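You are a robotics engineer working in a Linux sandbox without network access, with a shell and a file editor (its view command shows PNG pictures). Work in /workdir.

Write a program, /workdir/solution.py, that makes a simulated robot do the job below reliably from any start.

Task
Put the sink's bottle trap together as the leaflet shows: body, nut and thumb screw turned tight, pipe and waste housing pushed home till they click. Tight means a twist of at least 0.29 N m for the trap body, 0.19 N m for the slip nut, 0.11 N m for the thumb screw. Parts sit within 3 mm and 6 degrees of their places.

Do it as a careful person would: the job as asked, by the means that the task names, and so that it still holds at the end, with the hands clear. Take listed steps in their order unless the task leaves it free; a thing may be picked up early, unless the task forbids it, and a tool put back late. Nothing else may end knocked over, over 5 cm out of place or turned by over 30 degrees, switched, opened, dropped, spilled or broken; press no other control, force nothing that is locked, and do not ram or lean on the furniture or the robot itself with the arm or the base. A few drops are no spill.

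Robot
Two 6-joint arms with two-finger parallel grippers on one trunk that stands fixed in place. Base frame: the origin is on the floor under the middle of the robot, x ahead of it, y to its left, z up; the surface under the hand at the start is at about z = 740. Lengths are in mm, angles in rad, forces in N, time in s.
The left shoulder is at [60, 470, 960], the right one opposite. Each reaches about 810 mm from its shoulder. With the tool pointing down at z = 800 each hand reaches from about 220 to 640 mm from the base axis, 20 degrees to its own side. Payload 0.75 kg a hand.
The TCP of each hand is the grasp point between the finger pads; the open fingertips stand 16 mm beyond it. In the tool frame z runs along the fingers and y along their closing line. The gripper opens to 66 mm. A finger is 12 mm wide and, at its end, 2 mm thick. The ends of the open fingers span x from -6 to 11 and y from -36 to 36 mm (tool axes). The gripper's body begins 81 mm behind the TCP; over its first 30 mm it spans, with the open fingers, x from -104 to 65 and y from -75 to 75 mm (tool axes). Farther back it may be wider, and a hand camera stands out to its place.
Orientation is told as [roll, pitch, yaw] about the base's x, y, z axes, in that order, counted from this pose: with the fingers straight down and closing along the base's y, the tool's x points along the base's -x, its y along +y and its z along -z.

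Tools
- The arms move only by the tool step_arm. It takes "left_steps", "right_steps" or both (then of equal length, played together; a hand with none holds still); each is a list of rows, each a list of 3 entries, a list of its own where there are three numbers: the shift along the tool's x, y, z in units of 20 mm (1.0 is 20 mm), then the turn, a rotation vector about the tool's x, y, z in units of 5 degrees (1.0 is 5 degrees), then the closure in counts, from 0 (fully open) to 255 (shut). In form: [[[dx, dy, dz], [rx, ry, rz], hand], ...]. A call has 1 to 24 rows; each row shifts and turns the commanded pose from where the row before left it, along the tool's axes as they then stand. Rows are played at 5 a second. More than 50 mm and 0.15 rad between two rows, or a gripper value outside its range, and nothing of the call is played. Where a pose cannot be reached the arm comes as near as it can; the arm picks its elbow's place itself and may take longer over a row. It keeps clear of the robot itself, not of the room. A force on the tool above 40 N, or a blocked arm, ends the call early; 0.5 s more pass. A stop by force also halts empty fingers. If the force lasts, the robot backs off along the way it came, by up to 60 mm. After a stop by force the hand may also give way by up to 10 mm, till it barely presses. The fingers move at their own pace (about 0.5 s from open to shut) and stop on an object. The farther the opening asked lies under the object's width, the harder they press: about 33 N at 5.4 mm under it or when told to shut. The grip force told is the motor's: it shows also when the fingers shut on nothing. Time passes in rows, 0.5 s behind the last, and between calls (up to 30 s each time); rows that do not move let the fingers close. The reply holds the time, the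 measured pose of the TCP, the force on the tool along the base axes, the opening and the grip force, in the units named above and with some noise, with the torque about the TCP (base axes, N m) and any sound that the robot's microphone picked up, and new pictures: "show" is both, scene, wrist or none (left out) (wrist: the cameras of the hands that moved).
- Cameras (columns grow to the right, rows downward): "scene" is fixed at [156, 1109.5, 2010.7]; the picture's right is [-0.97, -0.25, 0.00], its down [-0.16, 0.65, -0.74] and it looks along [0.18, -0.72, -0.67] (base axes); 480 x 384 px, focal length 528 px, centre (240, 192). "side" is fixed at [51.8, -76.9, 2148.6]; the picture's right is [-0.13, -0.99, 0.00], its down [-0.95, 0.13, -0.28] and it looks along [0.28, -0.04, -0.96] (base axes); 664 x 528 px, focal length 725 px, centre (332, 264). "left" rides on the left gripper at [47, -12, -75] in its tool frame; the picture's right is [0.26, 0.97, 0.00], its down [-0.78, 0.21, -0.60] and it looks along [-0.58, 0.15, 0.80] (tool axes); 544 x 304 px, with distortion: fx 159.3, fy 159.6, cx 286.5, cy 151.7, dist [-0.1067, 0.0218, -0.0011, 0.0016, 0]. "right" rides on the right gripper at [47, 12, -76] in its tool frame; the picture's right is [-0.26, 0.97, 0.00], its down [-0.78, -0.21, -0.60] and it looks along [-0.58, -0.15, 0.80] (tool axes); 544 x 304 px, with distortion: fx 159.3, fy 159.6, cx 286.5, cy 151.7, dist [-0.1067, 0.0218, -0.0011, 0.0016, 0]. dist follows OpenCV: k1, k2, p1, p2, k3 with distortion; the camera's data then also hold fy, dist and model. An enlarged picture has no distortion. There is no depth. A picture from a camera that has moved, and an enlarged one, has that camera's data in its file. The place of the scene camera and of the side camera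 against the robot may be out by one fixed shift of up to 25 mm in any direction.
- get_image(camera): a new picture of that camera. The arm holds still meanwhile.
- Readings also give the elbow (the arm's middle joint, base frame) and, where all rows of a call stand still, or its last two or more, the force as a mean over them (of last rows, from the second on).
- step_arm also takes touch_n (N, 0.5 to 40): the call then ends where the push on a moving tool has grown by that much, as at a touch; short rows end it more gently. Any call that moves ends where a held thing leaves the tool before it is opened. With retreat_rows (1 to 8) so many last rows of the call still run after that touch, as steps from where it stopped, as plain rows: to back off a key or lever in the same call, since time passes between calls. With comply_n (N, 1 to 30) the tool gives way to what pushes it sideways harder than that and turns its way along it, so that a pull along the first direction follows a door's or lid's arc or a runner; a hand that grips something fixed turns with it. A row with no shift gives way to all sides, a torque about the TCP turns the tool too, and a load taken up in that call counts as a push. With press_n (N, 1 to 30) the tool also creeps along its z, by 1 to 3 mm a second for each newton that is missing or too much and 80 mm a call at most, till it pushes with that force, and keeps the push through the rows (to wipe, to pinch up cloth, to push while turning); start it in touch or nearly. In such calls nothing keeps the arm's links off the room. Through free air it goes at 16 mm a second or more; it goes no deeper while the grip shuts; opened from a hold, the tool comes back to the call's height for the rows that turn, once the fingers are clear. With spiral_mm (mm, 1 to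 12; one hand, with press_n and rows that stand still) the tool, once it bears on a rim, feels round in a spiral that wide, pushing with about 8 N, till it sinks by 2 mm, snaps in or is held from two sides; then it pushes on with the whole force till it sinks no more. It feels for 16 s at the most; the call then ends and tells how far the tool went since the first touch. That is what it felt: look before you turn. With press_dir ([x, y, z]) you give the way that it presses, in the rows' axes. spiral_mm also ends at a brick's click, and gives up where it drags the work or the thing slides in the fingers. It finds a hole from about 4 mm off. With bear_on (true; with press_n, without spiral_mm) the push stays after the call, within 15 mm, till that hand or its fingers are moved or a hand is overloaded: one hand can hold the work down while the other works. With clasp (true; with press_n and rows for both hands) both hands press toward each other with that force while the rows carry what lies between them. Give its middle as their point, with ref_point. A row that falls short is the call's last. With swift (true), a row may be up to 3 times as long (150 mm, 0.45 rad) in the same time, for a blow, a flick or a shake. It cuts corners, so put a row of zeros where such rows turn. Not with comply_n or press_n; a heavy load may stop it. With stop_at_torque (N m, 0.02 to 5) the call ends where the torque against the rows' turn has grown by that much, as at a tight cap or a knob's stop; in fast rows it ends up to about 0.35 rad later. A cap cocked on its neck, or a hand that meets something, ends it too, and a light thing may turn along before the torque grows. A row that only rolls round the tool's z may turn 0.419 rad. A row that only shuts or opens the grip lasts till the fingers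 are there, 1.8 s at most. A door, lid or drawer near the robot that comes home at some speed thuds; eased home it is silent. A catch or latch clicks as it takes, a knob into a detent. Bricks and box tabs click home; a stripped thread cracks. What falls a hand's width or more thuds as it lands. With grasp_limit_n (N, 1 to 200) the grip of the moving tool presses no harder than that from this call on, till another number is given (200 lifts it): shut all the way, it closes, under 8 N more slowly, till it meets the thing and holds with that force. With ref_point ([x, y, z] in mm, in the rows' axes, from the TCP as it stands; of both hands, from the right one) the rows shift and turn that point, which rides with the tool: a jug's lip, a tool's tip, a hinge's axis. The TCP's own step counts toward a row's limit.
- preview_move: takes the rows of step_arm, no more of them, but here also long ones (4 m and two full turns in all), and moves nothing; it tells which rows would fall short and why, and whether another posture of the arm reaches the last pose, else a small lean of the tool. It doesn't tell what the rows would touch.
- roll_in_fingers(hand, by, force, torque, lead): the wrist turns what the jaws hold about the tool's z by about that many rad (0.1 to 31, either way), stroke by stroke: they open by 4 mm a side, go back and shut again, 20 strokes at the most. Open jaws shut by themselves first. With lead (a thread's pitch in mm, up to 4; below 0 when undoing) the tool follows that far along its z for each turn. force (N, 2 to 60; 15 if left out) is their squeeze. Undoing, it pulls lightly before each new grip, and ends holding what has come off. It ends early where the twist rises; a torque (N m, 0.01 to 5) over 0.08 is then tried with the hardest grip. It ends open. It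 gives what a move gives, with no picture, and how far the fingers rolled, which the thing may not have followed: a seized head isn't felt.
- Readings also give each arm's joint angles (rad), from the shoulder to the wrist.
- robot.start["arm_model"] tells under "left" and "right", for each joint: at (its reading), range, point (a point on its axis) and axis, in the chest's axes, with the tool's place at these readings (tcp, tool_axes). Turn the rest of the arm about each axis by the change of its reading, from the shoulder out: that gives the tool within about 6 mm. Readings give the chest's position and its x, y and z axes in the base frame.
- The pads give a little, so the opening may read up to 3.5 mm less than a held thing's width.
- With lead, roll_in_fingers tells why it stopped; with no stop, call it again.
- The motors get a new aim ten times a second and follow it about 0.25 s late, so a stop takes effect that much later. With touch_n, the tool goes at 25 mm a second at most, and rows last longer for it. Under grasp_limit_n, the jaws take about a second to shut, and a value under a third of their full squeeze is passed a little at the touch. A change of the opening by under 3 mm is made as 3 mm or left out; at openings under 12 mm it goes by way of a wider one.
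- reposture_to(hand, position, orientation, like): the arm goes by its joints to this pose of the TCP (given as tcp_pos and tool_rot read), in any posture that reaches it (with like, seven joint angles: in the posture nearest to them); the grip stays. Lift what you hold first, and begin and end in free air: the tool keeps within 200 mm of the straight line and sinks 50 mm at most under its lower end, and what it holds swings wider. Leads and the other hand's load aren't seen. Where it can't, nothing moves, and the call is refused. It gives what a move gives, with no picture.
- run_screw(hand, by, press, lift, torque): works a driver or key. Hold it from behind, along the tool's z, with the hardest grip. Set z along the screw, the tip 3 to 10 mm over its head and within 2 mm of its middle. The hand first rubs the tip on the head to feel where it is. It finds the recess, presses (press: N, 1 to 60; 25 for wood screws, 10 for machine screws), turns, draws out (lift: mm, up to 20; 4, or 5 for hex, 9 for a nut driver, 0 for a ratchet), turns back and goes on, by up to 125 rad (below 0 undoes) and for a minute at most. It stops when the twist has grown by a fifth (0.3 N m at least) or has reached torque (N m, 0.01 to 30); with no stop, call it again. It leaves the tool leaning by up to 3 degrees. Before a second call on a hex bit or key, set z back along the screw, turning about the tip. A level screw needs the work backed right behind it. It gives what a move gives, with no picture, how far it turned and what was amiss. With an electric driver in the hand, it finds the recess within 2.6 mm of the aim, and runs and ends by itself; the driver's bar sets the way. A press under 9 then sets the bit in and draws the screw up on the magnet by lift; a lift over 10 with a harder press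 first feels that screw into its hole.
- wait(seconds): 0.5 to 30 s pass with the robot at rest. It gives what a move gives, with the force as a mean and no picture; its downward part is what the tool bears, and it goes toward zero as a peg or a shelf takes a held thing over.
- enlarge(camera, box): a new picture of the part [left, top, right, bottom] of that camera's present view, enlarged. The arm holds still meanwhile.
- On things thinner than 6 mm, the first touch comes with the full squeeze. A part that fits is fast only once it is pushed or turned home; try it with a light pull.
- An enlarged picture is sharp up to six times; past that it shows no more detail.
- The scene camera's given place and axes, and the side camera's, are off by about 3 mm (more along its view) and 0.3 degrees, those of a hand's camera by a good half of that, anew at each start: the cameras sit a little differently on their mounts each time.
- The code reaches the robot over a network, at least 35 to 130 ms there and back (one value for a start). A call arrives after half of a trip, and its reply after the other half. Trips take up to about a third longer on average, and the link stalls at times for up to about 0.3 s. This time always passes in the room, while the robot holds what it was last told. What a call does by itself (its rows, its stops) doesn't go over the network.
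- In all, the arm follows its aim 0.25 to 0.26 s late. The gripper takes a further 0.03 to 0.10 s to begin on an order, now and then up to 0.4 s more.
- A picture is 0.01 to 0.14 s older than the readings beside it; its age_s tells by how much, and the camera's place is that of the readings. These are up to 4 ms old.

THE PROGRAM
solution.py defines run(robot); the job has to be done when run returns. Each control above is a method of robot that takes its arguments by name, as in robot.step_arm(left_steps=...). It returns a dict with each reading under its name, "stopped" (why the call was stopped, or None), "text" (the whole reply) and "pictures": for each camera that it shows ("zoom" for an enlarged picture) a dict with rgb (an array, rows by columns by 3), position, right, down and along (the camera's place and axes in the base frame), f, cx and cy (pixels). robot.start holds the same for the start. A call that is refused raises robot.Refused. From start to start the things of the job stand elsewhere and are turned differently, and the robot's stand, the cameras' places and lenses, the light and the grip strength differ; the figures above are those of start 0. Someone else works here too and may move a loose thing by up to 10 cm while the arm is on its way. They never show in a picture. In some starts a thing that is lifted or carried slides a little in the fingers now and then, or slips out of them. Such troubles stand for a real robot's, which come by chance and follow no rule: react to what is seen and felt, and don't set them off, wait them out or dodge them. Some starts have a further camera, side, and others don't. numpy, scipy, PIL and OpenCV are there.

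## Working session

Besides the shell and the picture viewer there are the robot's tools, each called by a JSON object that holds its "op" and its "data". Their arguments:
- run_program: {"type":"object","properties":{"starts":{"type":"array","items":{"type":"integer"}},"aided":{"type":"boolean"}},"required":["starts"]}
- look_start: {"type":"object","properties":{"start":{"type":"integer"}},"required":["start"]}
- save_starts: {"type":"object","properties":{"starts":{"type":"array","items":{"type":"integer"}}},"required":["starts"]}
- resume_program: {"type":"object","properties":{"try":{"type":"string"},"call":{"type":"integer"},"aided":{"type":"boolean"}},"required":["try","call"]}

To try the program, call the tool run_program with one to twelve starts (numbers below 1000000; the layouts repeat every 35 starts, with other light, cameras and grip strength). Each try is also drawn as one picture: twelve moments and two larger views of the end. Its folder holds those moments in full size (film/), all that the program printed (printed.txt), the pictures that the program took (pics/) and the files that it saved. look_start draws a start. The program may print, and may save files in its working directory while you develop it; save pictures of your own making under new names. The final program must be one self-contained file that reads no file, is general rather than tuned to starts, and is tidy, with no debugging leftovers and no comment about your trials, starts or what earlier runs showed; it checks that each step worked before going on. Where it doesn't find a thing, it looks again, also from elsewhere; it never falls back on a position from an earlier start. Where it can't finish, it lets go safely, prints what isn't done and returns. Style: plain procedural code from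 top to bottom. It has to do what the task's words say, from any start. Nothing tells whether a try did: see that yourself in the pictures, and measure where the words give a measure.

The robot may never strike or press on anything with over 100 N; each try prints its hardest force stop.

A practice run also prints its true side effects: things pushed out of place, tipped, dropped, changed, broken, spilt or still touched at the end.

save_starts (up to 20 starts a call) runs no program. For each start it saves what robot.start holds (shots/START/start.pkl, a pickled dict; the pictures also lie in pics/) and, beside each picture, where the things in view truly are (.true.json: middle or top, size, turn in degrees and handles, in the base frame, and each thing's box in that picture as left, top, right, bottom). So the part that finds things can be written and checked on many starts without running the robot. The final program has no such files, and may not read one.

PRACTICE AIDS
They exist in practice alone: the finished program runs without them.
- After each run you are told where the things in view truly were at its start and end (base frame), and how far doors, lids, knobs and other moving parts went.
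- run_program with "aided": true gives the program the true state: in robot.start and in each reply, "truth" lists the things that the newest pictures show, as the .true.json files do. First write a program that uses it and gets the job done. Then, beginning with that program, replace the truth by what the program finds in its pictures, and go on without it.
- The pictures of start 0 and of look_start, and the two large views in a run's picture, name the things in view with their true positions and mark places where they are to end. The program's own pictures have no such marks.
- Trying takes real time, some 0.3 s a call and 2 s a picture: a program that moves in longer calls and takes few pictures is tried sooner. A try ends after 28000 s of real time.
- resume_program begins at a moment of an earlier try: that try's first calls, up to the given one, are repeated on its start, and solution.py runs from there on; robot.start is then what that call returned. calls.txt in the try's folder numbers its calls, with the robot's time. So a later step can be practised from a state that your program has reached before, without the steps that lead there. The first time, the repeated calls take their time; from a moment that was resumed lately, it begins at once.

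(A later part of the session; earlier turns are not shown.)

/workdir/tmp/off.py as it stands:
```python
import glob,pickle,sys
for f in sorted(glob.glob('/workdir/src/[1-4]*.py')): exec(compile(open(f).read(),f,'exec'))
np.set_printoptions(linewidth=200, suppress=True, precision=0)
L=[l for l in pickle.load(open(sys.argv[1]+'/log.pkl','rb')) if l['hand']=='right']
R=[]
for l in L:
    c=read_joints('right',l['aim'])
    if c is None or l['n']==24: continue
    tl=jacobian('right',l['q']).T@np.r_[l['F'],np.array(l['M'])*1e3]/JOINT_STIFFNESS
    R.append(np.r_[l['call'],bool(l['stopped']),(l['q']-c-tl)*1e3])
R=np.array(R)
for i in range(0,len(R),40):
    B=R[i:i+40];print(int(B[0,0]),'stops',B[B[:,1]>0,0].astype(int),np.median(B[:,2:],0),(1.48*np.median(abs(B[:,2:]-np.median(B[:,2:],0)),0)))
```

```bash
cd /workdir && cat src/6_handling.py
```

```text
# ---------------------------------------------------------------- steering

HOVER, LOW_HOVER = 65.0, 38.0
FRICTION = np.array([8, 2, 2])  # The force that the joints' friction may feign: outward, sideways and upward.


def push_on(hand, way=-Z):
    return -np.dot(state.reply[hand + "_force"], way)


def approach_way(tool):
    """As near straight down as the fingers can go without moving along their closing line."""
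    return unit(tool[2, 1] * tool[:3, 1] - Z)


def hover_height(hand, goal):
    """How high over a pose the tool can wait without stretching the arm."""
    way = approach_way(goal)
    return next((height for height in (HOVER, 55, 45) if strain(hand, shift(-height * way) @ goal) < 1), LOW_HOVER)


def come_over(hand, goal):
    """Brings the tool over a pose and some way down, which takes up the joints' slack, and sets it straight."""
    way, height = approach_way(goal), hover_height(hand, goal)
    joints = joints_for(hand, shift(-height * way) @ goal)
    if joints is None:
        raise Trouble(f"the {hand} arm cannot reach its place")
    travel(hand, joints)
    slide(hand, .55 * (height - 25) * way)
    straighten(hand, goal)


def straighten(hand, goal):
    for _ in range(2):
        tool, way = tool_pose(hand), approach_way(goal)
        miss, turn = goal[:3, 3] - tool[:3, 3], rotvec(goal @ inv(tool))
        aside = miss - (miss @ way) * way
        if norm(turn) > .009 or norm(aside) > 3:
            aim = state.aim[hand]
            play(hand, [twisted(aim, np.r_[aside + 3 * way, turn] * part, aim[:3, 3]) for part in (.4, .7, 1)])


def steer(hand, tip, target, way=-Z, bear=5, narrow=12):
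    """Brings a point of the tool to a target in short steps. Tells whether it got there before something
    pushed back by `bear` N.

    The elbow follows small corrections only as long as it keeps sliding the same way. For a larger one it is
    swung through its slack and back, which is left out on the last `narrow` mm."""
    wrist = apply(tool_pose(hand), -LINKS[5]) + target - apply(tool_pose(hand), tip) - 12 * way
    flow = unit(wrist - SHOULDER[hand]) @ way
    pushes, swings, waits = [], 0, 0
    for _ in range(70):
        miss = target - apply(tool_pose(hand), tip)
        if miss @ way < .6:
            return True
        _, axes, places = chain(hand, state.joints[hand])
        downstream = np.sign(flow) * unit(np.cross(way, axes[1]))
        ahead = miss @ downstream
        across = miss - (miss @ way) * way - ahead * downstream
        if miss @ way > narrow and (swings == 0 or ahead < -.6 - 3 * abs(flow) and swings < 5):
            swing = np.sign(flow) * .022 * np.cross(axes[2], places[4] - places[2])
            correction = (ahead - .7) * downstream + .8 * across
            moves = [swing, swing + correction, swing + correction, swing / 2 + correction + way / 2, correction + way]
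            swings += 1
        elif norm(across) > .75 and narrow - 4 < miss @ way < narrow + 9 and waits < 12:
            moves, waits = [np.clip(norm(across), 1, 1.5) * unit(across)], waits + 1
        else:
            step = np.clip(.35 * miss @ way, min(2, miss @ way), 8)
            moves = [step * way + np.clip(.9 * (ahead - .15), -.6 * abs(flow) * step, .4 * step) * downstream + .7 * across]
        pushes.append(push_on(hand, way))
        went = play(hand, [shift(move) @ state.aim[hand] for move in moves])
        if not went or push_on(hand, way) > np.clip(np.median(pushes), 2, 5) + bear:
            return False
    return False


def creep(hand, tip, target, stride=4.0, free=0 * Z):
    """Shifts the aim, a little at a time, till a point of the tool has come as far as the target.
    Along the free direction the point may go as it likes."""
    way = unit(target - apply(tool_pose(hand), tip))
    for _ in range(20):
        miss = target - apply(tool_pose(hand), tip)
        miss -= (miss @ free) * free
        step = .8 * (miss - (miss @ way) * way) + np.clip(miss @ way, 1, stride) * way
        if miss @ way < .5 or not slide(hand, step, 20):
            return


def roll(hand, end, pace, lead=0.0, **options):
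    """Rolls the wrist to this angle, by `pace` a row, advancing by `lead` a turn."""
    turn = end - read_joints(hand, state.aim[hand])[5]
    turns = np.linspace(0, turn, int(abs(turn) / pace) + 2)[1:]
    return play(hand, [state.aim[hand] @ frame(rot(Z * part), Z * lead * part / (2 * PI)) for part in turns], **options)


def wind(hand, turns):
    """Turns the joints' aims by these small angles."""
    joints = state.joints[hand]
    return play(hand, [twisted(state.aim[hand], jacobian(hand, joints) @ turns, read_pose(hand, joints)[:3, 3])])


def bear_down(hand, force):
    """Winds the joints up so that the tool pushes straight down by this much more."""
    return wind(hand, -force * jacobian(hand, state.joints[hand])[2] / JOINT_STIFFNESS)


def ease_off(hand):
    """Unwinds the joints till the tool hardly pushes any more, so that it stays put when it is freed."""
    for _ in range(3):
        axes = rot(Z * state.joints[hand][0])
        force = state.reply[hand + "_force"] @ axes
        force = force - np.clip(force, -FRICTION, FRICTION)
        if norm(force) < 2.5:
            return
        wind(hand, axes @ (force * [.4, .4, .9]) @ jacobian(hand, state.joints[hand])[:3] / JOINT_STIFFNESS)


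def press(hand, force):
    """Pushes straight down, harder and harder till this force is reached or something snaps in, and eases off."""
    spot = tool_pose(hand)[:3, 3]
    for _ in range(24):
        drift = tool_pose(hand)[:3, 3] - spot
        if "snap" in state.heard or push_on(hand) > force or drift[2] < -17:
            break
        if norm(drift[:2]) > 1.5:
            slide(hand, -.4 * drift * [1, 1, 0])
        if not bear_down(hand, np.clip(force - push_on(hand), 2, 5)):
            break
    ease_off(hand)


def take_weight(hand, way=Z):
    """Winds the joints through their slack till the shoulder starts to lift. A plain lift would swing the tool."""
    start = state.joints[hand]
    rates = np.linalg.solve(jacobian(hand, start), np.r_[way, 0, 0, 0])
    turns = np.clip(2000 * rates, -1, 1) * [0, 0, .011, 0, .004, 0]
    for _ in range(12):
        turns[1] = -np.clip(.003 * (push_on(hand) + 3), .005, .02)
        wind(hand, turns)
        turns *= 0
        if state.joints[hand][1] < start[1] - .0015:
            return


def back_off(hand, distance=None, narrow=14):
    """Draws the tool back the way it came, with care over the first `narrow` mm."""
    tip, way = apply(tool_pose(hand), FINGERTIPS), -approach_way(tool_pose(hand))
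    distance = distance or hover_height(hand, tool_pose(hand))
    take_weight(hand, way)
    creep(hand, FINGERTIPS, tip + narrow * way, 5)
    slide(hand, (distance - narrow) * way, 12)


# ---------------------------------------------------------------- grips

FINGERTIPS = np.array([1, -.7, 16.3])
# Where a part is held: piece, height on its axis, width there, how far the fingertips reach past that,
# and for a grip on a ring's wall that wall's radius.
HOLDS = {"bowl": [(0, 38.5, 48.6, 4, 0), (0, 28.5, 58, 8, 0)],
         "seal": [(0, 0, 3.5, 1.2, 26.75), (0, 0, 3.5, 1.2, -26.75), (0, 1.5, 57, 6, 0)],
         "body": [(0, 72, 46.2, 6.5, 0), (0, 8, 57, 9, 0), (1, 44, 32.2, 7, 0)],
         "washer": [(0, 4.5, 4.1, 1.3, 18.45), (0, 4.5, 4.1, 1.3, -18.45)],
         "nut": [(0, 10, 55, 8, 0)],
         "pipe": [(0, 45, 32, 9, 0), (0, 80, 32, 5, 0), (0, 10, 32, 7, 0)],
         "housing": [(0, 31.5, 57, 9, 0)],
         "gasket": [(0, 0, 6.5, 1.2, 25.25), (0, 0, 6.5, 1.2, -25.25), (0, 2, 57, 6, 0)],
         "strainer": [(0, 10.3, 58, 4, 0)],
         "screw": [(0, 31, 24, 5.5, 0)]}


def cheapest(options):
    return min(options, key=lambda option: option.cost, default=Record(cost=np.inf))


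def grips(name, pitches):
    """Ways to hold a part, the fingers pitched by these angles from its axis."""
    thing, found = state.things[name], []
    pose = pose_of(thing)
    for rank, (piece, height, width, bite, wall) in enumerate(state.holds[name]):
        place = thing.shape.pieces[piece][1] @ shift(Z * height)
        up, pad = (pose @ place)[2], FINGERTIPS - bite * Z
        for spin, pitch in itertools.product(np.arctan2(up[1], up[0]) + np.arange(24) * PI / 12, pitches):
            grip = place @ frame(pointing(spin, pitch)) @ shift(wall * Y)
            if wall:  # A leaning ring is taken at its high side, the fingers leaning half as much.
                if (pose @ grip)[2, 3] - up[3] < abs(wall) * norm(up[:2]) - 1.2:
                    continue
                grip = grip @ frame(rot(X * (pose @ grip)[2, 1] / 2))
            grip = grip @ shift(-pad)
            tool = pose @ grip
            tilt, slant = angle(tool[:3, 2], -Z), abs(tool[2, 1])
            if tilt < 1.1 and slant < .51:
                found.append(Record(pose=grip, pad=pad, width=width, opening=min(OPEN, width + (10 if wall else 18)),
                                    bite=bite, wall=wall, rank=rank,
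                                    cost=.3 * rank + tilt ** 2 + 2 * slant + (8 if wall else .4) * min(abs(pitch), .7) ** 2))
    return found


def strain(hand, tool):
    """How awkward a pose is for an arm: stretched, with a straight wrist or with its roll near the end."""
    joints = joints_for(hand, tool)
    if joints is None or joints[4] < .45 or joints[2] < .5 or abs(joints[5]) > 2.9:
        return np.inf
    return 1.5 * max(0, 1.15 - joints[2]) + .1 / joints[4] + .03 * joints[5] ** 2


def room_for(hand, tool, opening, *names):
    """How easily the tool can come down to this pose at a part: a cost, infinite if it cannot."""
    path = [shift(-height * approach_way(tool)) @ tool for height in (0, 20, LOW_HOVER + 4)]
    if max(strain(hand, pose) for pose in path) == np.inf:
        return np.inf
    spare = [*names, names[0] + " peg", *movable(hand)]
    room = min(clearance(hand, joints_for(hand, pose), opening, spare, True) for pose in path)
    return 2 / room + strain(hand, tool) if room > 2.5 else np.inf


def on_peg(name):
    """Whether the part is a flat ring that a peg fills, so that no finger gets inside it."""
    pose = pose_of(state.things[name])
    return name in ("seal", "gasket") and angle(pose[:3, 2], Z) < .05 and 5 < pose[2, 3] - BOARD_TOP < 16


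def ground_under(points):
    on_board = (np.abs(apply(inv(state.board), points)[:, :2]) < BOARD_HALF + 4).all(1)
    return np.where(on_board, BOARD_TOP, TABLE_TOP)


def usable_grips(hand, name, pitches):
    """The grips that this hand can take on the part as it lies, the easiest first."""
    thing, usable = state.things[name], []
    if thing.hand:
        state.grip[thing.hand].pose = inv(own_pose(thing))
        return [state.grip[hand]] if hand == thing.hand else []
    spare = ["bowl"] if norm((middle_of(thing) - middle_of(state.things["bowl"]))[:2]) < 25 else []
    for grip in grips(name, pitches):
        tool = pose_of(thing) @ grip.pose
        # A peg has ribs along the board's diagonals.
        if on_peg(name) and np.abs(tool[:3, 1] @ state.board[:3, :2]).max() < .96:
            continue
        if name in RINGS and on_peg(name) == bool(grip.wall) or strain(hand, tool) == np.inf:
            continue
        fingers = apply(tool, np.vstack(finger_points(grip.width + 2) + finger_points(grip.opening)))
        lift = max(0, (ground_under(fingers) - fingers[:, 2]).max() + (-1.5 if grip.wall else 1.5))
        if lift < 1.5 + grip.bite / 3 and (grip.wall or distance_to(thing, fingers + lift * Z).min() > 0):
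            grip.pose, grip.pad = grip.pose @ shift(lift * tool[2, :3]), grip.pad - lift * tool[2, :3]
            room = room_for(hand, pose_of(thing) @ grip.pose, grip.opening, name, *spare)
            if room == np.inf:
                grip.opening = grip.width + 6
                room = 1 + room_for(hand, pose_of(thing) @ grip.pose, grip.width + 2, name, *spare)
            grip.hand, grip.cost = hand, grip.cost + room
            usable.append(grip)
    return sorted((grip for grip in usable if grip.cost < np.inf), key=lambda grip: grip.cost)


def set_fingers(hand, opening, force=200):
    state.opening[hand] = opening
    play(hand, [state.aim[hand]] * 3, grasp_limit_n=force)


def check(hand, name, spread, guesses=()):
    """Looks at a thing from where the hand is, and raises Lost if it is not within spread of its place."""
    if not any(sight(picture_with(hand, [name], margin), name, spread, guesses) for margin in (10, 25)):
        raise Lost(name)


def held_spread(hand):
    return PINCHED if state.grip[hand].wall else SLID


def check_held(hand, name):
    """The same for a thing in the fingers, where it may have swung. A squashed ring can only be felt."""
    grip = state.grip[hand]
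    if name not in RINGS or state.width[hand] > grip.width - 7:
        if not sight(picture_with(hand, [name]), name, held_spread(hand)):
            swung = [twisted(own_pose(state.things[name]), np.r_[0, 0, 0, turn * Y], grip.pad) for turn in (-.7, -.35, .35, .7)]
            check(hand, name, 2 * np.array(held_spread(hand)), swung)


def grasp(hand, name, grip):
    """Brings the fingers round a part, with two looks on the way, and shuts them gently."""
    state.opening[hand] = grip.opening
    come_over(hand, pose_of(state.things[name]) @ grip.pose)
    for short in (22, 0):
        check(hand, name, NUDGED)
        goal = pose_of(state.things[name]) @ grip.pose
        steer(hand, grip.pad, apply(goal, grip.pad) - short * approach_way(goal), approach_way(goal), 2.5 if grip.wall and not short else 5)
    if norm(apply(goal, grip.pad) - apply(tool_pose(hand), grip.pad)) > 5:
        back_off(hand)
        raise Trouble(f"the fingers did not get round the {name}")
    if not grip.wall:
        set_fingers(hand, grip.width - 7, 3)
    state.grip[hand] = grip


def attach(name, hand, spread):
    """From now on the thing is believed to move with this hand, or with none."""
    pose = pose_of(state.things[name])
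    state.things[name] = new_thing(name, inv(tool_pose(hand)) @ pose if hand else pose, spread, hand)


def take(hand, name, grip):
    grasp(hand, name, grip)
    set_fingers(hand, max(grip.width - 12, 0))
    attach(name, hand, held_spread(hand))


def pick(hand, name, grip):
    if not held_by(hand):
        take(hand, name, grip)
        state.on_pegs.discard(name)
        back_off(hand)
        check_held(hand, name)


def unseat(hand, name, grip):
    """Sets a rubber ring half off its peg, where its wall can be reached. Held from outside it would squash."""
    grasp(hand, name, grip)
    tool, seat = tool_pose(hand), pose_of(state.things[name])
    way = unit(np.cross(tool[:3, 1], Z))
    way *= np.sign(way @ (SHOULDER[hand] - tool[:3, 3]))
    set_fingers(hand, grip.width - 7.5, 9)
    take_weight(hand)
    for _ in range(7):
        moved = apply(tool_pose(hand), FINGERTIPS) - apply(tool, FINGERTIPS)
        if moved[2] > 7 or state.width[hand] < grip.width - 3.5:  # The ring gives once it is clear of the peg.
            break
        slide(hand, 3 * Z - .5 * moved * [1, 1, 0])
    slide(hand, 4 * Z + 16 * way)
    set_fingers(hand, OPEN)
    state.grip[hand] = None
    back_off(hand)
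    state.on_pegs.discard(name)
    state.things[name] = new_thing(name, shift(4 * way) @ seat, NUDGED)
    check(hand, name, [5, 5, 2, .08, .08, .1], askew(shift(-2 * Z) @ seat, .3, 8))


def let_go(hand):
    while held_by(hand):
        attach(held_by(hand).name, None, [2, 2, 2, .04, .04, .05])
    ease_off(hand)
    set_fingers(hand, state.grip[hand].opening)
    state.grip[hand] = None


def put_down(hand, name, pose):
    come_over(hand, pose @ inv(own_pose(state.things[name])))
    check_held(hand, name)
    held = own_pose(state.things[name])
    goal = pose @ inv(held)
    straighten(hand, goal)
    steer(hand, held[:3, 3], pose[:3, 3] - Z, bear=3)
    let_go(hand)
    back_off(hand)
    state.things[name] = new_thing(name, pose, [3, 3, 1, .03, .03, .1])
    check(hand, name, [5, 5, 2, .08, .08, .15])


def room_round(points, spare):
    """The distance from each point to the nearest thing."""
    return np.min([distance_to(thing, points) for thing in state.things.values() if thing.name not in spare], 0)


def free_spots(name, cost, spare=()):
    """Places on the board with room for a part: (place, cost), the cheapest first."""
    spots = apply(state.board, [(x, y, 0) for x in np.arange(-130, 131, 10) for y in np.arange(-345, 346, 15)])
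    costs = [cost(spot) + .02 * max(0, 65 - room) if room > 42 else np.inf
             for spot, room in zip(spots, room_round(spots + 12 * Z, (name, *spare)))]
    chosen = []
    for index in np.argsort(costs):
        if costs[index] < np.inf and len(chosen) < 20 and all(norm(spots[index] - spots[other]) > 35 for other in chosen):
            chosen.append(index)
    return [(spots[index], costs[index]) for index in chosen]


def set_on(thing, grip, place, lean, yaw):
    """The thing's pose when it is tipped to this lean, turned by yaw and set on a place."""
    turn = pose_of(thing)[:3, :3]
    side = turn[:, 2] if abs(turn[2, 2]) < .98 else -turn @ grip.pose[:3, 2]
    turn = rot(Z * yaw) @ swing(turn[:, 2], np.sin(lean) * unit(side * [1, 1, 0]) + np.cos(lean) * Z) @ turn
    return frame(turn, place - np.r_[(turn @ thing.shape.middle)[:2], (thing.shape.hull @ turn[2]).min()])


def plan_move(hand, name, pitches, goals, lean=0.0, then=lambda pose: 0):
    """The cheapest way to take a part to one of these (place, cost), given what each pose will then cost."""
    thing, plans, possible = state.things[name], [], {}
    kinds = {(grip.rank, *np.round(grip.pose[2, :3], 1)): grip for grip in usable_grips(hand, name, pitches)[::-1]}
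    for grip, (place, cost), yaw in itertools.product(kinds.values(), goals, np.arange(12) * PI / 6):
        pose = set_on(thing, grip, place, lean, yaw)
        tool = pose @ grip.pose
        cost += grip.cost + .6 * angle(tool[:3, 2], -Z) ** 2 + abs(pose[:3, 2] @ heading(bearing(WORKER, place)))
        cost += max(0, -tool[2, 0])  # From under the fingers the camera sees little of the place.
        if abs(tool[2, 1]) < .51 and tool[2, 2] < -.4 and strain(hand, tool) < np.inf:
            plans.append(Record(hand=hand, grip=grip, pose=pose, cost=cost + strain(hand, tool)))
    for plan in sorted(plans, key=lambda plan: plan.cost)[:4000]:
        key = (*np.round(plan.pose[:2, 3] / 10), *np.round(3 * plan.pose[:2, 2]))
        if key not in possible and len(possible) < 20:
            gap = room_round(apply(plan.pose, thing.shape.hull), [name]).min() if len(goals) > 1 else 20
            if gap > 10 and room_for(hand, plan.pose @ plan.grip.pose, plan.grip.opening, name) < np.inf:
                plan.cost += 10 / gap + then(plan.pose)
                possible[key] = plan
    return cheapest(possible.values())


def move_part(name, plan):
    pick(plan.hand, name, plan.grip)
    put_down(plan.hand, name, plan.pose)
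```

```bash
cd /workdir && cat src/7_steps.py
```

```text
# ---------------------------------------------------------------- putting the trap together

# The height of each part's foot over the bowl's when it is home, in the leaflet's order.
SEATS = {"seal": 30, "body": 33, "washer": 108.8, "nut": 99, "pipe": 73, "housing": 144, "gasket": 180.5,
         "strainer": 174.5, "screw": 162.5}
# A part whose foot has come lower than this has found its way in.
MOUTHS = {"body": 44.5, "nut": 109.8, "pipe": 103, "housing": 154, "strainer": 181.5, "screw": 171}
# The thread's pitch, the twist that makes it tight, the heights at which the helper may hold the stack against
# that twist, and how far the stack may be lifted for it.
THREADS = {"body": Record(lead=3, torque=.29, holds=[13.5], lifts=range(50, 121, 10)),
           "nut": Record(lead=3, torque=.19, holds=[54, 60, 66, 72], lifts=[0]),
           "screw": Record(lead=1, torque=.11, holds=[149], lifts=[0])}
# The height of the shoulder by which a part is pushed home, and the part's width above that.
SHOULDERS = {"pipe": (71, 32), "housing": (36, 42.4)}
AXIAL = [0.0]
SLANTED = np.radians([0, 15, -15, 30, -30, 45, -45, 55, -55, 65, -65])
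ANY_WAY, EVERY_WAY = np.radians(range(-165, 181, 15)), np.radians(range(-177, 181, 3))
WRIST_END = 2.85
SIDE_PAD = FINGERTIPS - 9 * Z


def upright(name):
    pose = pose_of(state.things[name])
    return frame(swing(pose[:3, 2], Z) @ pose[:3, :3], pose[:3, 3])


def stack_pose():
    """The upright pose of the bowl with all that is on it so far."""
    return upright("bowl")


def stand_on_board(spread):
    """Starts a new belief that the stack stands level on the board, about where it was last believed."""
    pose = stack_pose()
    state.things["bowl"] = new_thing("bowl", shift((BOARD_TOP - pose[2, 3]) * Z) @ pose, [spread, spread, .7, .008, .008, .1])


def spot_cost(hand, name, spot):
    """How ill a spot suits for this hand to leave a part there for the worker."""
    near_stack = max(0, 135 - norm((spot - state.site)[:2]))
    awkward = max(0, reach(WORKER, spot) - 490, 330 - reach(WORKER, spot), reach(hand, spot) - 570)
    return (awkward / 70) ** 2 + near_stack / 50 + norm(spot - middle_of(state.things[name])) / 1000


def taking_cost(name, pose, pitches):
    """How hard it would be for the worker to take the part if it lay at this pose."""
    thing, state.things[name] = state.things[name], new_thing(name, pose, NUDGED)
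    cost = cheapest(usable_grips(WORKER, name, pitches)).cost
    state.things[name] = thing
    return cost


def plan_relay(name, lying_cost=3.5, ways=ANY_WAY):
    """The cheapest way for either hand to leave a part, upright if it can, where the worker takes it easily."""
    plans = []
    for hand, rest in itertools.product(HANDS, [rest for rest in RESTS[name] if not rest or 80 < rest < 95]):
        spots = free_spots(name, lambda spot: spot_cost(hand, name, spot) + (lying_cost if rest and name != "pipe" else 0))
        pitches = SLANTED if rest else AXIAL
        plans.append(plan_move(hand, name, ways, spots, np.radians(rest), lambda pose: taking_cost(name, pose, pitches)))
    return cheapest(plans)


def foot_on(name, base):
    return (inv(pose_of(state.things[base])) @ pose_of(state.things[name]))[:3, 3]


def on_top_of(name, base="bowl"):
    if name == base or name not in state.things or base not in state.things:
        return False
    foot = foot_on(name, base)
    return norm(foot[:2]) < 10 and foot[2] < state.shapes[base].height + 6


def prepare(name, pitches, goals, lean=0.0, then=lambda pose: 0):
    """Moves or turns a part till the worker can set it on one of these goals, and gives the plan for that."""
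    for moves in range(7):
        if on_peg(name):
            grip = cheapest(grip for hand in HANDS for grip in usable_grips(hand, name, SLANTED))
            if grip.cost == np.inf:
                break
            unseat(grip.hand, name, grip)
            continue
        plan = plan_move(WORKER, name, pitches, goals, lean, then)
        if plan.cost < np.inf and strain(WORKER, pose_of(state.things[name]) @ plan.grip.pose) < .75 + .2 * moves:
            return plan
        relay = plan_relay(name, 3.5 + 6 * moves)
        if relay.cost == plan.cost == np.inf:
            relay = plan_relay(name, ways=EVERY_WAY)
        if relay.cost < np.inf:
            move_part(name, relay)
        elif plan.cost < np.inf:
            return plan
        else:
            break
    raise Trouble(f"the {name} cannot be taken")


def fetch(name, base="bowl"):
    """Has the worker take a part so that it can stand it on another. The screw is stood in the block for that."""
    if name == "screw" and base == "bowl" and pose_of(state.things[name])[2, 2] < .97:
        fetch(name, "block")
        bring_over(name, "block")
        insert(name, 2, 13, "block")
        let_go(WORKER)
        back_off(WORKER)
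    pitches = SLANTED if name == "pipe" or base == "block" else AXIAL
    top = apply(upright(base), Z * (state.shapes[base].height + (10 if name in RINGS else -2)))
    pick(WORKER, name, prepare(name, pitches, [(top, 0)]).grip)


def line_up(name, base="bowl"):
    """Looks at the held part and the one under it, and sets it upright on that one's axis. Tells whether both showed."""
    view = picture_with(WORKER, [name, base])
    if not sight(view, name, held_spread(WORKER)):
        check_held(WORKER, name)
    seen = sight(view, base, SHOVED)
    place = frame(upright(name)[:3, :3], apply(upright(base), Z * (state.shapes[base].height - 8)))
    straighten(WORKER, place @ inv(own_pose(state.things[name])))
    return seen


def peek_at(base, tool):
    """Looks at a standing part from over this pose of the tool, but from one side, where the load does not hide it."""
    for turn in (PI, PI / 2, -PI / 2, 0):
        for aside, height in itertools.product((50, 25), (HOVER, 45)):
            pose = shift(height * Z + aside * rot(Z * turn) @ unit(tool[:3, 0] * [1, 1, 0])) @ tool
            if strain(WORKER, pose) < np.inf and clearance(WORKER, joints_for(WORKER, pose), spare=movable(WORKER)) > 12:
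                travel(WORKER, joints_for(WORKER, pose))
                if sight(picture_with(WORKER, [base], 15), base, SHOVED):
                    return
                break
    raise Lost(base)


def bring_over(name, base="bowl", wrist=0.0):
    """Holds the part over a standing one, on its axis, with the wrist's roll near this value."""
    held = own_pose(state.things[name])
    options = []
    for yaw in np.arange(24) * PI / 12:
        place = frame(rot(Z * yaw), Z * (state.shapes[base].height - 8))
        tool = shift(upright(base)[:3, 3]) @ place @ inv(held)
        cost = room_for(WORKER, tool, state.grip[WORKER].opening, base)
        if cost < np.inf:
            cost += (.3 if wrist else .05) * abs(joints_for(WORKER, tool)[5] - wrist)
            options.append(Record(cost=cost, place=place, tool=tool))
    if not options:
        raise Trouble(f"the {name} cannot be brought to its place")
    place, tool = cheapest(options).place, cheapest(options).tool
    come_over(WORKER, tool)
    if not line_up(name, base):
        peek_at(base, tool)
        come_over(WORKER, shift(upright(base)[:3, 3]) @ place @ inv(own_pose(state.things[name])))
        line_up(name, base)


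def lower(name, height, base="bowl", bear=4, aside=0 * X):
    """Steers the held part's foot down a standing one's axis toward this height."""
    steer(WORKER, own_pose(state.things[name])[:3, 3], apply(pose_of(state.things[base]), Z * height + aside), bear=bear,
          narrow=max(12, state.shapes[base].height + 6 - height))


def insert(name, height, inside, base="bowl"):
    """Lowers the held part toward a height. While it stops higher than `inside`, it is lifted and tried again."""
    for aside in [0 * X] * 3 + [.9 * heading(turn * 2.4) for turn in range(6)]:
        lower(name, height, base, aside=aside)
        foot = foot_on(name, base)
        if foot[2] < inside and norm(foot[:2]) < 3.5:
            return
        ease_off(WORKER)
        back_off(WORKER, 45)
        slide(WORKER, -15 * Z)
        line_up(name, base)
    raise Trouble(f"the {name} does not go in")


def on_axis(name, height):
    """The part's pose if it stood on the stack's axis at this height."""
    return frame(upright(name)[:3, :3], apply(stack_pose(), Z * height))


def perches(name):
    """Poses in which a part may have come to rest on the stack, the likeliest first."""
    low, top = on_axis(name, SEATS[name] + 4), on_axis(name, state.shapes["bowl"].height)
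    return askew(low, .18, 1) + askew(low, .33, 5) + askew(top, 0, 9) + askew(top, .1, 18) + askew(low, .4, 26)


def seat_of(name):
    """Looks at a part left on the stack, from above and from the side: its pose in the bowl's frame."""
    stand_on_board(2)
    state.things[name] = new_thing(name, on_axis(name, SEATS[name]), SETTLED)
    for wish in ((0, .35, 0), (.9, .9, 1.5)):
        face(WORKER, middle_of(state.things[name]) - .25 * SEATS[name] * Z, wish, 150 + .4 * SEATS[name])
        view = picture_with(WORKER, [name, "bowl"], 3)
        sight(view, "bowl", None if state.things["bowl"].sightings else SHOVED)
        if not sight(view, name, SETTLED, perches(name)[:16] if name in RINGS and not wish[0] else []):
            raise Lost(name)
    if not state.things["bowl"].sightings:
        raise Lost("bowl")
    return inv(stack_pose()) @ pose_of(state.things[name])


def reach_over(name, point, yaw, opening):
    """Brings the empty fingertips, closing across this yaw, to a point told from the foot of the stack."""
    tools = [frame(pointing(turn), stack_pose()[:3, 3] + point) @ shift(-FINGERTIPS) for turn in (yaw, yaw + PI)]
    state.opening[WORKER] = opening
    come_over(WORKER, min(tools, key=lambda tool: room_for(WORKER, tool, opening, name, "bowl")))
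    check(WORKER, "bowl", SHOVED)
    steer(WORKER, FINGERTIPS, stack_pose()[:3, 3] + point)


def coax(name, seat):
    """Pinches the low side of a washer that rides on the rim of its recess flush with the equally wide bore below."""
    way = unit((20 * pose_of(state.things[name])[:3, 2] - stack_pose()[:3, :3] @ seat[:3, 3]) * [1, 1, 0])
    reach_over(name, 18.5 * way + (SEATS[name] - 2) * Z, np.arctan2(way[1], way[0]) + PI / 2, 30)
    set_fingers(WORKER, 13, 3)
    set_fingers(WORKER, 3, 2)
    set_fingers(WORKER, 30)
    back_off(WORKER)
    state.opening[WORKER] = OPEN
    pause(WORKER)


def press_down(name, seat, opening, force, on_high_side):
    """Presses a ring home with both fingertips: on its high and low side, or on the two sides between."""
    lean = pose_of(state.things[name])[:3, 2]
    yaw = np.arctan2(lean[1], lean[0]) + (PI / 2 if on_high_side else 0)
    reach_over(name, Z * (seat[2, 3] + state.shapes[name].height + 1), yaw, opening)
    press(WORKER, force)
    set_fingers(WORKER, OPEN)
    back_off(WORKER)


def centre(name, seat):
    """Shuts the fingers lightly round a part and the equally wide rim under it, along the line on which it is off."""
    offset = stack_pose()[:3, :2] @ seat[:2, 3]
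    reach_over(name, offset / 3 + Z * (SEATS[name] - 5), np.arctan2(offset[1], offset[0]) + PI / 2, OPEN)
    set_fingers(WORKER, 50, 3)
    set_fingers(WORKER, OPEN)
    back_off(WORKER)


def add_to_stack(name):
    """From now on the part counts as a piece of the bowl. The inner edges of those under it are in the dark."""
    seat = frame((inv(stack_pose()) @ upright(name))[:3, :3], Z * SEATS[name])
    pieces = [(profile.copy(), pose) for profile, pose in state.shapes["bowl"].pieces]
    for profile, pose in pieces:
        if name not in RINGS and pose[2, 2] > .5:
            profile[profile[:, 1].argmax() + 1:, 2] = 0
    pieces += [(profile, seat @ pose) for profile, pose in state.things.pop(name).shape.pieces]
    state.shapes["bowl"] = make_shape(pieces)
    stand_on_board(1)


def sweep_gap(joints, centre):
    """The room between the helper at these joints and the worker's open hand rolling about an upright axis."""
    balls, radii = arm_balls(HELPER, joints, OPEN)
    hand = np.vstack([np.pad(np.vstack(finger_points(OPEN)), ((0, 0), (0, 1))), GRIPPER_BALLS])
    out, up = norm((balls - centre)[:, :2], axis=1), (balls - centre)[:, 2]
    gaps = np.hypot(out[:, None] - norm(hand[:, :2], axis=1), up[:, None] + hand[:, 2])
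    return (gaps - radii[:, None] - hand[:, 3]).min()


def side_grip(name, pose, spare=()):
    """The helper's easiest level grip round the stack at this pose, clear of the worker as it screws a part on."""
    stack, options = new_thing("bowl", pose, NUDGED), []
    spare = ["arm", "bowl", name, *spare]
    _, hold, _, bite, _ = HOLDS[name][0]
    work = apply(pose, Z * (SEATS[name] + hold - bite + FINGERTIPS[2]))
    for lift in THREADS[name].lifts:
        for height, turn, tilt in itertools.product(THREADS[name].holds, np.radians(range(-60, 31, 10)), (1.3, 1.4, 1.5, 1.57)):
            point = apply(pose, Z * height)
            tool = frame(pointing(bearing(HELPER, point) + turn, tilt), point) @ shift(-SIDE_PAD)
            way_in = [tool @ shift(-back * Z) for back in (0, 15, 30, 55, 80)]
            path = [joints_for(HELPER, shift(lift * Z) @ step) for step in way_in]
            if all(joints is not None and joints[2] > .6 for joints in path):
                gap = min(distance_to(stack, apply(step, np.vstack(finger_points(OPEN)))).min() for step in way_in)
                room = min([clearance(HELPER, joints, OPEN, spare, True) for joints in path]
                           + [sweep_gap(path[0], work + lift * Z) + 3])
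                if gap > 4 and room > 6:
                    options.append(Record(tool=shift(lift * Z) @ tool, height=height, lift=lift, opening=OPEN,
                                          cost=.3 * abs(path[0][3]) + 5 / room + 3 / gap + height / 200))
        if options:
            break
    return cheapest(options)


def steady(name):
    """The helper takes hold of the stack, so that it cannot turn with this part. The worker may lift it for that."""
    grip = side_grip(name, stack_pose())
    if grip.cost == np.inf:
        raise Trouble("the other hand cannot get at the trap")
    if grip.lift:
        attach("bowl", WORKER, SLID)
        back_off(WORKER, grip.lift + 2)
    way, state.opening[HELPER] = grip.tool[:3, 2], OPEN
    travel(HELPER, joints_for(HELPER, shift(25 * Z - 100 * way) @ grip.tool))
    state.grip[HELPER] = grip
    slide(HELPER, 25 * way - 20 * Z)
    for short in (50, 0):
        check(HELPER, "bowl", SLID if grip.lift else NUDGED)
        creep(HELPER, SIDE_PAD, apply(pose_of(state.things["bowl"]), Z * grip.height) - short * way, 8)
    set_fingers(HELPER, 20, 3)
    set_fingers(HELPER, 20)
    attach("bowl", None, [2, 2, 2, .02, .02, .05])


def stand_back():
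    if state.grip[HELPER]:
        way = tool_pose(HELPER)[:3, 2]
        set_fingers(HELPER, OPEN)
        state.grip[HELPER] = None
        slide(HELPER, -70 * way)
        slide(HELPER, 25 * Z - 30 * way)


def regrip(name, wrist):
    """Opens the worker's fingers round a part on its thread, rolls the wrist to this angle and grips again."""
    grip = state.grip[WORKER]
    let_go(WORKER)
    roll(WORKER, wrist, .4)
    state.drag += (abs(twist_on(WORKER)) - state.drag) / 4
    check(WORKER, name, SETTLED)
    if state.grip[HELPER] and state.grip[HELPER].lift:  # A stack that is held up drifts, but stays on the part's axis.
        state.things["bowl"] = new_thing("bowl", pose_of(state.things[name]) @ shift(-SEATS[name] * Z), SETTLED)
    target = apply(pose_of(state.things[name]) @ grip.pose, grip.pad)
    miss = target - apply(tool_pose(WORKER), grip.pad)
    if miss[2] > 2.5:
        take_weight(WORKER)
    elif miss[2] < -2.5:
        steer(WORKER, grip.pad, target)
    if norm(miss[:2]) > 3:
        creep(WORKER, grip.pad, target, 2, Z)
    set_fingers(WORKER, grip.width - 7, 3)
    set_fingers(WORKER, grip.width - 12)
    state.grip[WORKER] = grip
    attach(name, WORKER, SLID)


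def twist_on(hand):
    return state.reply[hand + "_moment"][2]


def stroke(lead, torque):
    """Turns the held part as far as the wrist goes. Tells whether it came tight."""
    bear_down(WORKER, 3 - push_on(WORKER))
    if roll(WORKER, WRIST_END - .2, .07, lead, stop_at_torque=.1):
        return False
    for end in state.joints[WORKER][5] + .03 * np.arange(1, 10):
        roll(WORKER, min(end, 3), .07)
        if twist_on(WORKER) > torque + state.drag + .12:
            return True
    return False


def stand_stack():
    """The worker lowers the stack till it stands on the board."""
    foot = pose_of(state.things["bowl"])[:3, 3]
    steer(WORKER, own_pose(state.things["bowl"])[:3, 3], np.r_[foot[:2], BOARD_TOP - 3], bear=3)


def take_back(name):
    """Takes the stack from the helper and stands it on the board, its outlet out of the helper's way."""
    home = stack_pose()
    home[2, 3] = BOARD_TOP
    later = side_grip("nut", home, [name, "washer"])
    way, outlet = (later if later.cost < np.inf else state.grip[HELPER]).tool[:3, 2], pose_of(state.things[name])[:3, 0]
    turn = np.arctan2(np.cross(way, outlet)[2], way @ outlet)
    regrip(name, -turn / 2)
    attach("bowl", WORKER, SLID)
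    stand_back()
    roll(WORKER, turn / 2, .14)
    stand_stack()
```

```bash
cd /workdir && cat src/8_run.py
```

```text
# ---------------------------------------------------------------- the steps

LATE_PARTS = ("pipe", "housing", "gasket", "strainer", "screw")


def crowding(name, spot):
    """How much a stack on this spot would be in the way of the hand that takes a part."""
    room = norm((middle_of(state.things[name]) - spot)[:2])
    return (max(0, (135 if name in LATE_PARTS else 115) - room) / 28) ** 2


def site_cost(spot):
    """How ill a spot suits for building the trap: it must be in reach of both arms and clear of the other parts."""
    awkward = max(0, reach(WORKER, spot) - 440, reach(HELPER, spot) - 715, 330 - spot[0])
    return (awkward / 30) ** 2 + 3 * crowding("block", spot) + sum(min(crowding(name, spot), 1.5) for name in SEATS)


def clear_site():
    """Moves the parts away that lie too near to where the trap will stand."""
    for name in SEATS:
        if crowding(name, state.site) > 1.5:
            rest = np.radians(RESTS[name][0])
            spots = free_spots(name, lambda spot: spot_cost(WORKER, name, spot) + 3 * (norm(spot - state.site) < 125))
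            move_part(name, prepare(name, ANY_WAY, spots, rest, lambda pose: taking_cost(name, pose, SLANTED if rest else AXIAL)))


def place_bowl(name):
    """Stands the bowl where both arms can work on it."""
    pose = pose_of(state.things[name])
    spots = [(spot, cost + .5) for spot, cost in free_spots(name, site_cost, SEATS)[:8]]
    if angle(pose[:3, 2], Z) < .05 and abs(pose[2, 3] - BOARD_TOP) < 4:
        spots.append((pose[:3, 3], site_cost(pose[:3, 3])))
    state.site = min(spots, key=lambda spot: spot[1] + min(9, side_grip("nut", shift(spot[0]), SEATS).cost))[0]
    clear_site()
    if norm(state.site - pose[:3, 3]) > 1:
        move_part(name, prepare(name, SLANTED, [(state.site, 0)]))


def is_home(name, seat, slack=1.0):
    return angle(seat[:3, 2], Z) < .04 * slack and norm(seat[:2, 3]) < 1.4 * slack and seat[2, 3] < SEATS[name] + 1.4 * slack


def put_on(name):
    """Lets a part go as far down on the stack as the fingers can take it."""
    fetch(name)
    bring_over(name)
    if name in MOUTHS:
        insert(name, max(SEATS[name], MOUTHS[name] - 19), MOUTHS[name])
    else:
        overhang = FINGERTIPS[2] - own_pose(state.things[name])[2, 3]
        lower(name, SEATS[name] - 3 if name == "washer" else state.shapes["bowl"].height + 1.5 + max(0, overhang), bear=2.5)
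    let_go(WORKER)
    back_off(WORKER)


def lay_in(name):
    """Puts a ring or the strainer in its place and sees that it lies flat."""
    if not on_top_of(name):
        put_on(name)
    for attempt, slack in enumerate(np.linspace(1, 1.3, 6) * (1 if name in ("seal", "washer") else 1.3)):
        seat = seat_of(name)
        lean, other_way = angle(seat[:3, 2], Z), attempt % 2
        if is_home(name, seat, slack):
            return
        if not on_top_of(name):
            break
        if name == "washer":
            coax(name, seat)
        elif name == "seal" and (norm(seat[:2, 3]) < 2.5 or other_way):
            press_down(name, seat, 51.5, 30, lean < .15 or other_way and norm(seat[:2, 3]) < 1.5)
        elif name == "gasket" and lean > .06 and not other_way:
            press_down(name, seat, 48, 12, True)
        else:
            centre(name, seat)
    raise Trouble(f"the {name} does not lie in its place")


def push_home(name):
    """Puts the pipe or the housing on and pushes it down till it clicks."""
    if not on_top_of(name):
        put_on(name)
    height, width = SHOULDERS[name]
    for force in (34, 37, 37):
        seat = seat_of(name)
        if "snap" in state.heard and is_home(name, seat, 2):
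            return
        reach_over(name, Z * (seat[2, 3] + height + 1), bearing(WORKER, stack_pose()[:3, 3]), width + 12)
        set_fingers(WORKER, width - 7, 3)
        press(WORKER, force)
        set_fingers(WORKER, OPEN)
        back_off(WORKER)
    raise Trouble(f"the {name} does not click home")


def screw_on(name):
    """Starts a part on its thread and turns it, stroke by stroke, till it is tight."""
    thread = THREADS[name]
    if on_top_of(name):
        found = usable_grips(WORKER, name, AXIAL)
        if not found:
            raise Trouble(f"the {name} cannot be taken")
        take(WORKER, name, found[0])
        regrip(name, -WRIST_END)
    else:
        fetch(name)
        bring_over(name, wrist=-2.6)
    if 0 in thread.lifts:
        steady(name)
        line_up(name)
    insert(name, SEATS[name], MOUTHS[name])
    bear_down(WORKER, 10 - push_on(WORKER))
    roll(WORKER, WRIST_END, .14, thread.lead, stop_at_torque=.25)
    bear_down(WORKER, -push_on(WORKER))
    if not state.grip[HELPER]:
        steady(name)
    for _ in range(12):
        regrip(name, -WRIST_END)
        if stroke(thread.lead, thread.torque):
            break
    else:
        raise Trouble(f"the {name} does not come tight")
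    if state.grip[HELPER].lift:
        take_back(name)
    let_go(WORKER)
    back_off(WORKER)
    stand_back()
    if not is_home(name, seat_of(name), 2):
        raise Trouble(f"the {name} is tight before it is home")


STEPS = {"bowl": place_bowl, "seal": lay_in, "body": screw_on, "washer": lay_in, "nut": screw_on, "pipe": push_home,
         "housing": push_home, "gasket": lay_in, "strainer": lay_in, "screw": screw_on}


# ---------------------------------------------------------------- when a step goes wrong

def land(name):
    """Starts a new belief that the part has come straight down onto the board."""
    pose = pose_of(state.things[name])
    fall = apply(pose, state.shapes[name].hull)[:, 2].min() - BOARD_TOP
    state.things[name] = new_thing(name, shift(-fall * Z) @ pose, SETTLED)


def lay_down(hand):
    """Lowers what the fingers hold, however they hold it, onto a free spot till it touches, and lets go."""
    thing = held_by(hand)
    drop = max(FINGERTIPS[2], apply(own_pose(thing), thing.shape.hull)[:, 2].max())
    for spot, _ in free_spots(thing.name, lambda spot: abs(reach(hand, spot) - 430) / 100):
        tool = frame(pointing(bearing(hand, spot)), spot + drop * Z)
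        if room_for(hand, tool, OPEN, thing.name) < np.inf:
            come_over(hand, tool)
            steer(hand, FINGERTIPS, spot + 2 * Z, bear=3)
            break
    let_go(hand)
    back_off(hand)
    land(thing.name)


def clear_stack():
    """Takes both hands off the stack. The helper keeps it only if it holds it up."""
    held = [thing.name for thing in state.things.values() if thing.hand == WORKER]
    helper = None if held_by(HELPER) else state.grip[HELPER]
    bears = helper and helper.lift and state.opening[HELPER] < OPEN
    if len(held) > 1 and not bears:
        stand_back()
        stand_stack()
    if any(map(on_top_of, held)):
        let_go(WORKER)
    if clearance(WORKER, state.joints[WORKER], spare=["arm"]) < 10:
        back_off(WORKER)
    if helper and not bears:
        stand_back()


def is_empty(hand):
    pause(hand, 3)
    return state.width[hand] < (state.opening[hand] + state.grip[hand].width) / 2 - 1


def seen_in_hand(hand, name):
    try:
        check_held(hand, name)
    except Lost:
        return False
    return True


def recover(trouble, keep):
    """Brings the hands into free air and finds out where things are. A held part is laid down unless it is to be kept."""
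    lost = [trouble.name] if isinstance(trouble, Lost) else []
    clear_stack()
    for hand in filter(held_by, HANDS):
        name = held_by(hand).name
        if is_empty(hand):
            let_go(hand)
            land(name)
            lost.append(name)
        elif not seen_in_hand(hand, name):
            lay_down(hand)
            lost.append(name)
        elif not keep:
            relay = plan_relay(name)
            if relay.cost < np.inf:
                put_down(hand, name, relay.pose)
            else:
                lay_down(hand)
                lost.append(name)
    for name in dict.fromkeys(lost):
        if name in state.things and not state.things[name].hand:
            at_stack = name in SEATS and "bowl" in state.things and norm(foot_on(name, "bowl")[:2]) < 30
            if at_stack:
                state.things[name] = new_thing(name, on_axis(name, SEATS[name] + 3), SETTLED)
            find_again(name, perches(name) if at_stack else [])
    search([name for name in STEPS if name == "bowl" or name not in state.done])


def carry_out(name):
    """Does one step of the leaflet, with several tries."""
    state.heard, trouble = "", None
    for attempt in range(7):
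        try:
            if trouble:
                recover(trouble, attempt % 2)
            STEPS[name](name)
            break
        except Exception as caught:
            trouble = caught
            print(f"At the {name}: {trouble}.")
    else:
        raise trouble
    if name in SEATS:
        add_to_stack(name)
    state.done.append(name)


def leave():
    """Lets go of everything safely and takes the hands away."""
    for hand in HANDS[::-1]:
        try:
            clear_stack()
            if held_by(hand):
                lay_down(hand)
            park(hand)
        except Exception as trouble:
            print(f"While leaving: {trouble}.")


def run(robot):
    start_up(robot)
    try:
        survey()
        for name in STEPS:
            carry_out(name)
    except Exception as trouble:
        print(f"Gave up, as {trouble}. Not fitted:", ", ".join(name for name in SEATS if name not in state.done))
    leave()
```

```bash
cd /workdir && cat dev/off.py | head -60 && cat dev/dry.py && cat dry.sh
```

```text
import glob,sys,os
for f in sorted(glob.glob('/workdir/src/[1-9]*.py'))+['/workdir/dev/dbg.py']: exec(compile(open(f).read(),f,'exec'))
def load(run):
    D=pickle.load(open(f'/workdir/runs/{run}/views.pkl','rb'));V=[Record(maps={},**v) for v in D['views']]
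    state.mount=D['mount'];state.errors, state.errors_cov = np.zeros(36), np.diag(ERROR_SPREAD ** 2);state.things, state.sighted = {}, []
    state.joints=V[0].joints; state.saved=D; state.shapes=dict(SHAPES); state.on_pegs=set(RINGS)
    return V
def drawn(v,shape,pose,z=1.5):
    im=cv2.resize(v.rgb,None,fx=z,fy=z,interpolation=cv2.INTER_CUBIC);P=clear_outline(v,shape,pose,1.5,())[0];uv=(project(v,P)+.5)*z-.5
    for u in uv: cv2.circle(im,tuple(np.round(u*16).astype(int).tolist()),10,(0,255,0),-1,cv2.LINE_AA,4)
    lo=np.maximum(uv.min(0)-12,0).astype(int);hi=(uv.max(0)+12).astype(int)
    return im[lo[1]:hi[1],lo[0]:hi[0]]
def sheet(ims,cols,sc=1):
    from PIL import Image
    sys.path.insert(0,'/workdir/tmp');from mont import mont
    if os.path.exists('/workdir/tmp/m1.png'): os.remove('/workdir/tmp/m1.png')
    mont([Image.fromarray(np.ascontiguousarray(i)) for i in ims],'/workdir/tmp/m1.png',cols,sc)
def say(*a): print(*a)
def loadcp(run,tag):
    d,c,T=pickle.load(open(glob.glob(f'/workdir/runs/{run}*/cp_{tag}.pkl')[0],'rb'));vars(state).update(d);upgrade()

def view(run,call):
    d=glob.glob(f'/workdir/runs/{run}')[0];v=[v for v in pickle.load(open(d+'/views.pkl','rb'))['views'] if v['call']==call][0]
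    return Record(maps={},rgb=cv2.imread(f'{d}/v{call}.png')[...,::-1].copy(),**v)
"""Offline planning dry run: python dev/dry.py 0 1 2 ..."""
import glob,sys,os,json,pickle,time,traceback
for f in sorted(glob.glob('/workdir/src/[1-9]*.py')): exec(compile(open(f).read(),f,'exec'))
np.set_printoptions(linewidth=200, suppress=True, precision=0)
TN={'trap bowl':'bowl','bowl seal':'seal','pipe washer':'washer','waste gasket':'gasket','slip nut':'nut','inlet pipe':'pipe','waste housing':'housing','waste strainer':'strainer','thumb screw':'screw','trap body':'body'}
OUT=[]
def play(hand,aims,**k):
    q=read_joints(hand,aims[-1])
    if q is None: OUT.append('!reach');return False
    state.aim[hand]=aims[-1];state.joints[hand]=q
    g=state.grip[hand];state.width[hand]=max(state.opening[hand],getattr(g,'width',50) if g else 0)
    state.reply={h+x:[0,0,0] for h in HANDS for x in('_force','_moment')};state.reply.update(stopped=None,text='');return True
def flip_wrist(hand,q): return play(hand,[read_pose(hand,q)])
def ease_off(*a): pass
def snapshot(hand,box): return None
def sight(view,name,spread=None,guesses=()):
    if guesses and name in RINGS and pose_of(state.things[name])[2,3]<770:
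        state.things[name]=new_thing(name,min(guesses,key=lambda p:reach(nearer_hand(p[:3,3]),p[:3,3])),NUDGED)
    return True
def steer(hand,tip,target,*a,**k): return play(hand,[shift(target-apply(tool_pose(hand),tip))@state.aim[hand]])
creep=steer
def take_weight(*a): pass
def bear_down(*a): pass
def press(*a): state.heard+='snap'
def stroke(*a): return True
_home=is_home;seen=set()
def is_home(name,seat,slack=1):
    if slack==1 and name not in seen: seen.add(name);return False
    return True
_pick=pick
def pick(hand,name,grip):
    T=pose_of(state.things[name])@grip.pose;OUT.append(f'{name[:3]}{hand[0].upper()}{np.degrees(angle(T[:3,2],-Z)):.0f}'+(f'({grip.cost:.1f})' if grip.cost>1.5 else ''));_pick(hand,name,grip)
_put=put_down
def put_down(hand,name,pose): OUT[-1]+='>' if pose[2,2]>.5 else '_';_put(hand,name,pose)
_steady=steady
def steady(name):
    _steady(name);g=state.grip[HELPER];OUT.append(f'[h{g.height:.0f}+{g.lift} {g.cost:.1f}]')
class R:
    Refused=KeyError
def dry(n):
    R.start=pickle.load(open(f'/workdir/shots/{n}/start.pkl','rb'));start_up(R);del OUT[:];seen.clear();t0=time.time()
    for f in glob.glob(f'/workdir/shots/{n}/pics/*.true.json'):
        for t in json.load(open(f))['things']:
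            if t['name'] in TN:
                nm=TN[t['name']];sh=SHAPES[nm];turn=rot(Z*np.radians(t['yaw']+90))@rot(Y*np.radians(t['tilt']))@rot(Z*(1.31 if nm=='body' else 0))
                p=np.array(t['centre'])-turn@(sh.middle+(11.5*X if nm=='body' else 0))
                if t['tilt']<3: p[2]=t['foot_top_z'][0]
                state.things[nm]=new_thing(nm,frame(turn,p),NUDGED)
    miss=[k for k in RESTS if k not in state.things]
    if any(k in RINGS for k in miss):
        have=[k for k in RINGS if k not in miss][0]
        for k in RINGS:
            if k in miss: state.things[k]=new_thing(k,shift(np.r_[np.subtract(FIXTURES[k+' peg'],FIXTURES[have+' peg']),0])@pose_of(state.things[have]),NUDGED);miss.remove(k)
    locate_board()
    for k in miss:
        state.things[k]=new_thing(k,shift([0,0,0]),NUDGED);s=free_spots(k,lambda s:norm(s[:2]-[350,-300])/100)[0][0]
        state.things[k]=new_thing(k,shift(s*[1,1,0])@next(resting_poses(SHAPES[k],np.radians(RESTS[k][0]),BOARD_TOP)),NUDGED)
    try:
        for h in HANDS: park(h)
        for name in STEPS:
            state.heard='';STEPS[name](name)
            if name in SEATS: add_to_stack(name)
            else: p=stack_pose()[:3,3];OUT.append(f'@{p[:2]} r{reach(WORKER,p):.0f}/{reach(HELPER,p):.0f} c{site_cost(p):.1f}')
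        leave();OUT.append('OK')
    except Trouble as e: OUT.append('TROUBLE '+str(e)+' '+'>'.join(f.name for f in traceback.extract_tb(sys.exc_info()[2])[1:]))
    except Exception: OUT.append(traceback.format_exc()[-500:])
    print(n,miss or '',*OUT,f'{time.time()-t0:.0f}s',flush=True)
if __name__=='__main__':
    for n in sys.argv[1:]: dry(int(n))
#!/bin/bash
cd /workdir; export OMP_NUM_THREADS=1; echo "$@" | tr ' ' '\n' | timeout 560 xargs -P2 -n1 python dev/dry.py 2>&1 | sort -n -s -k1,1
```

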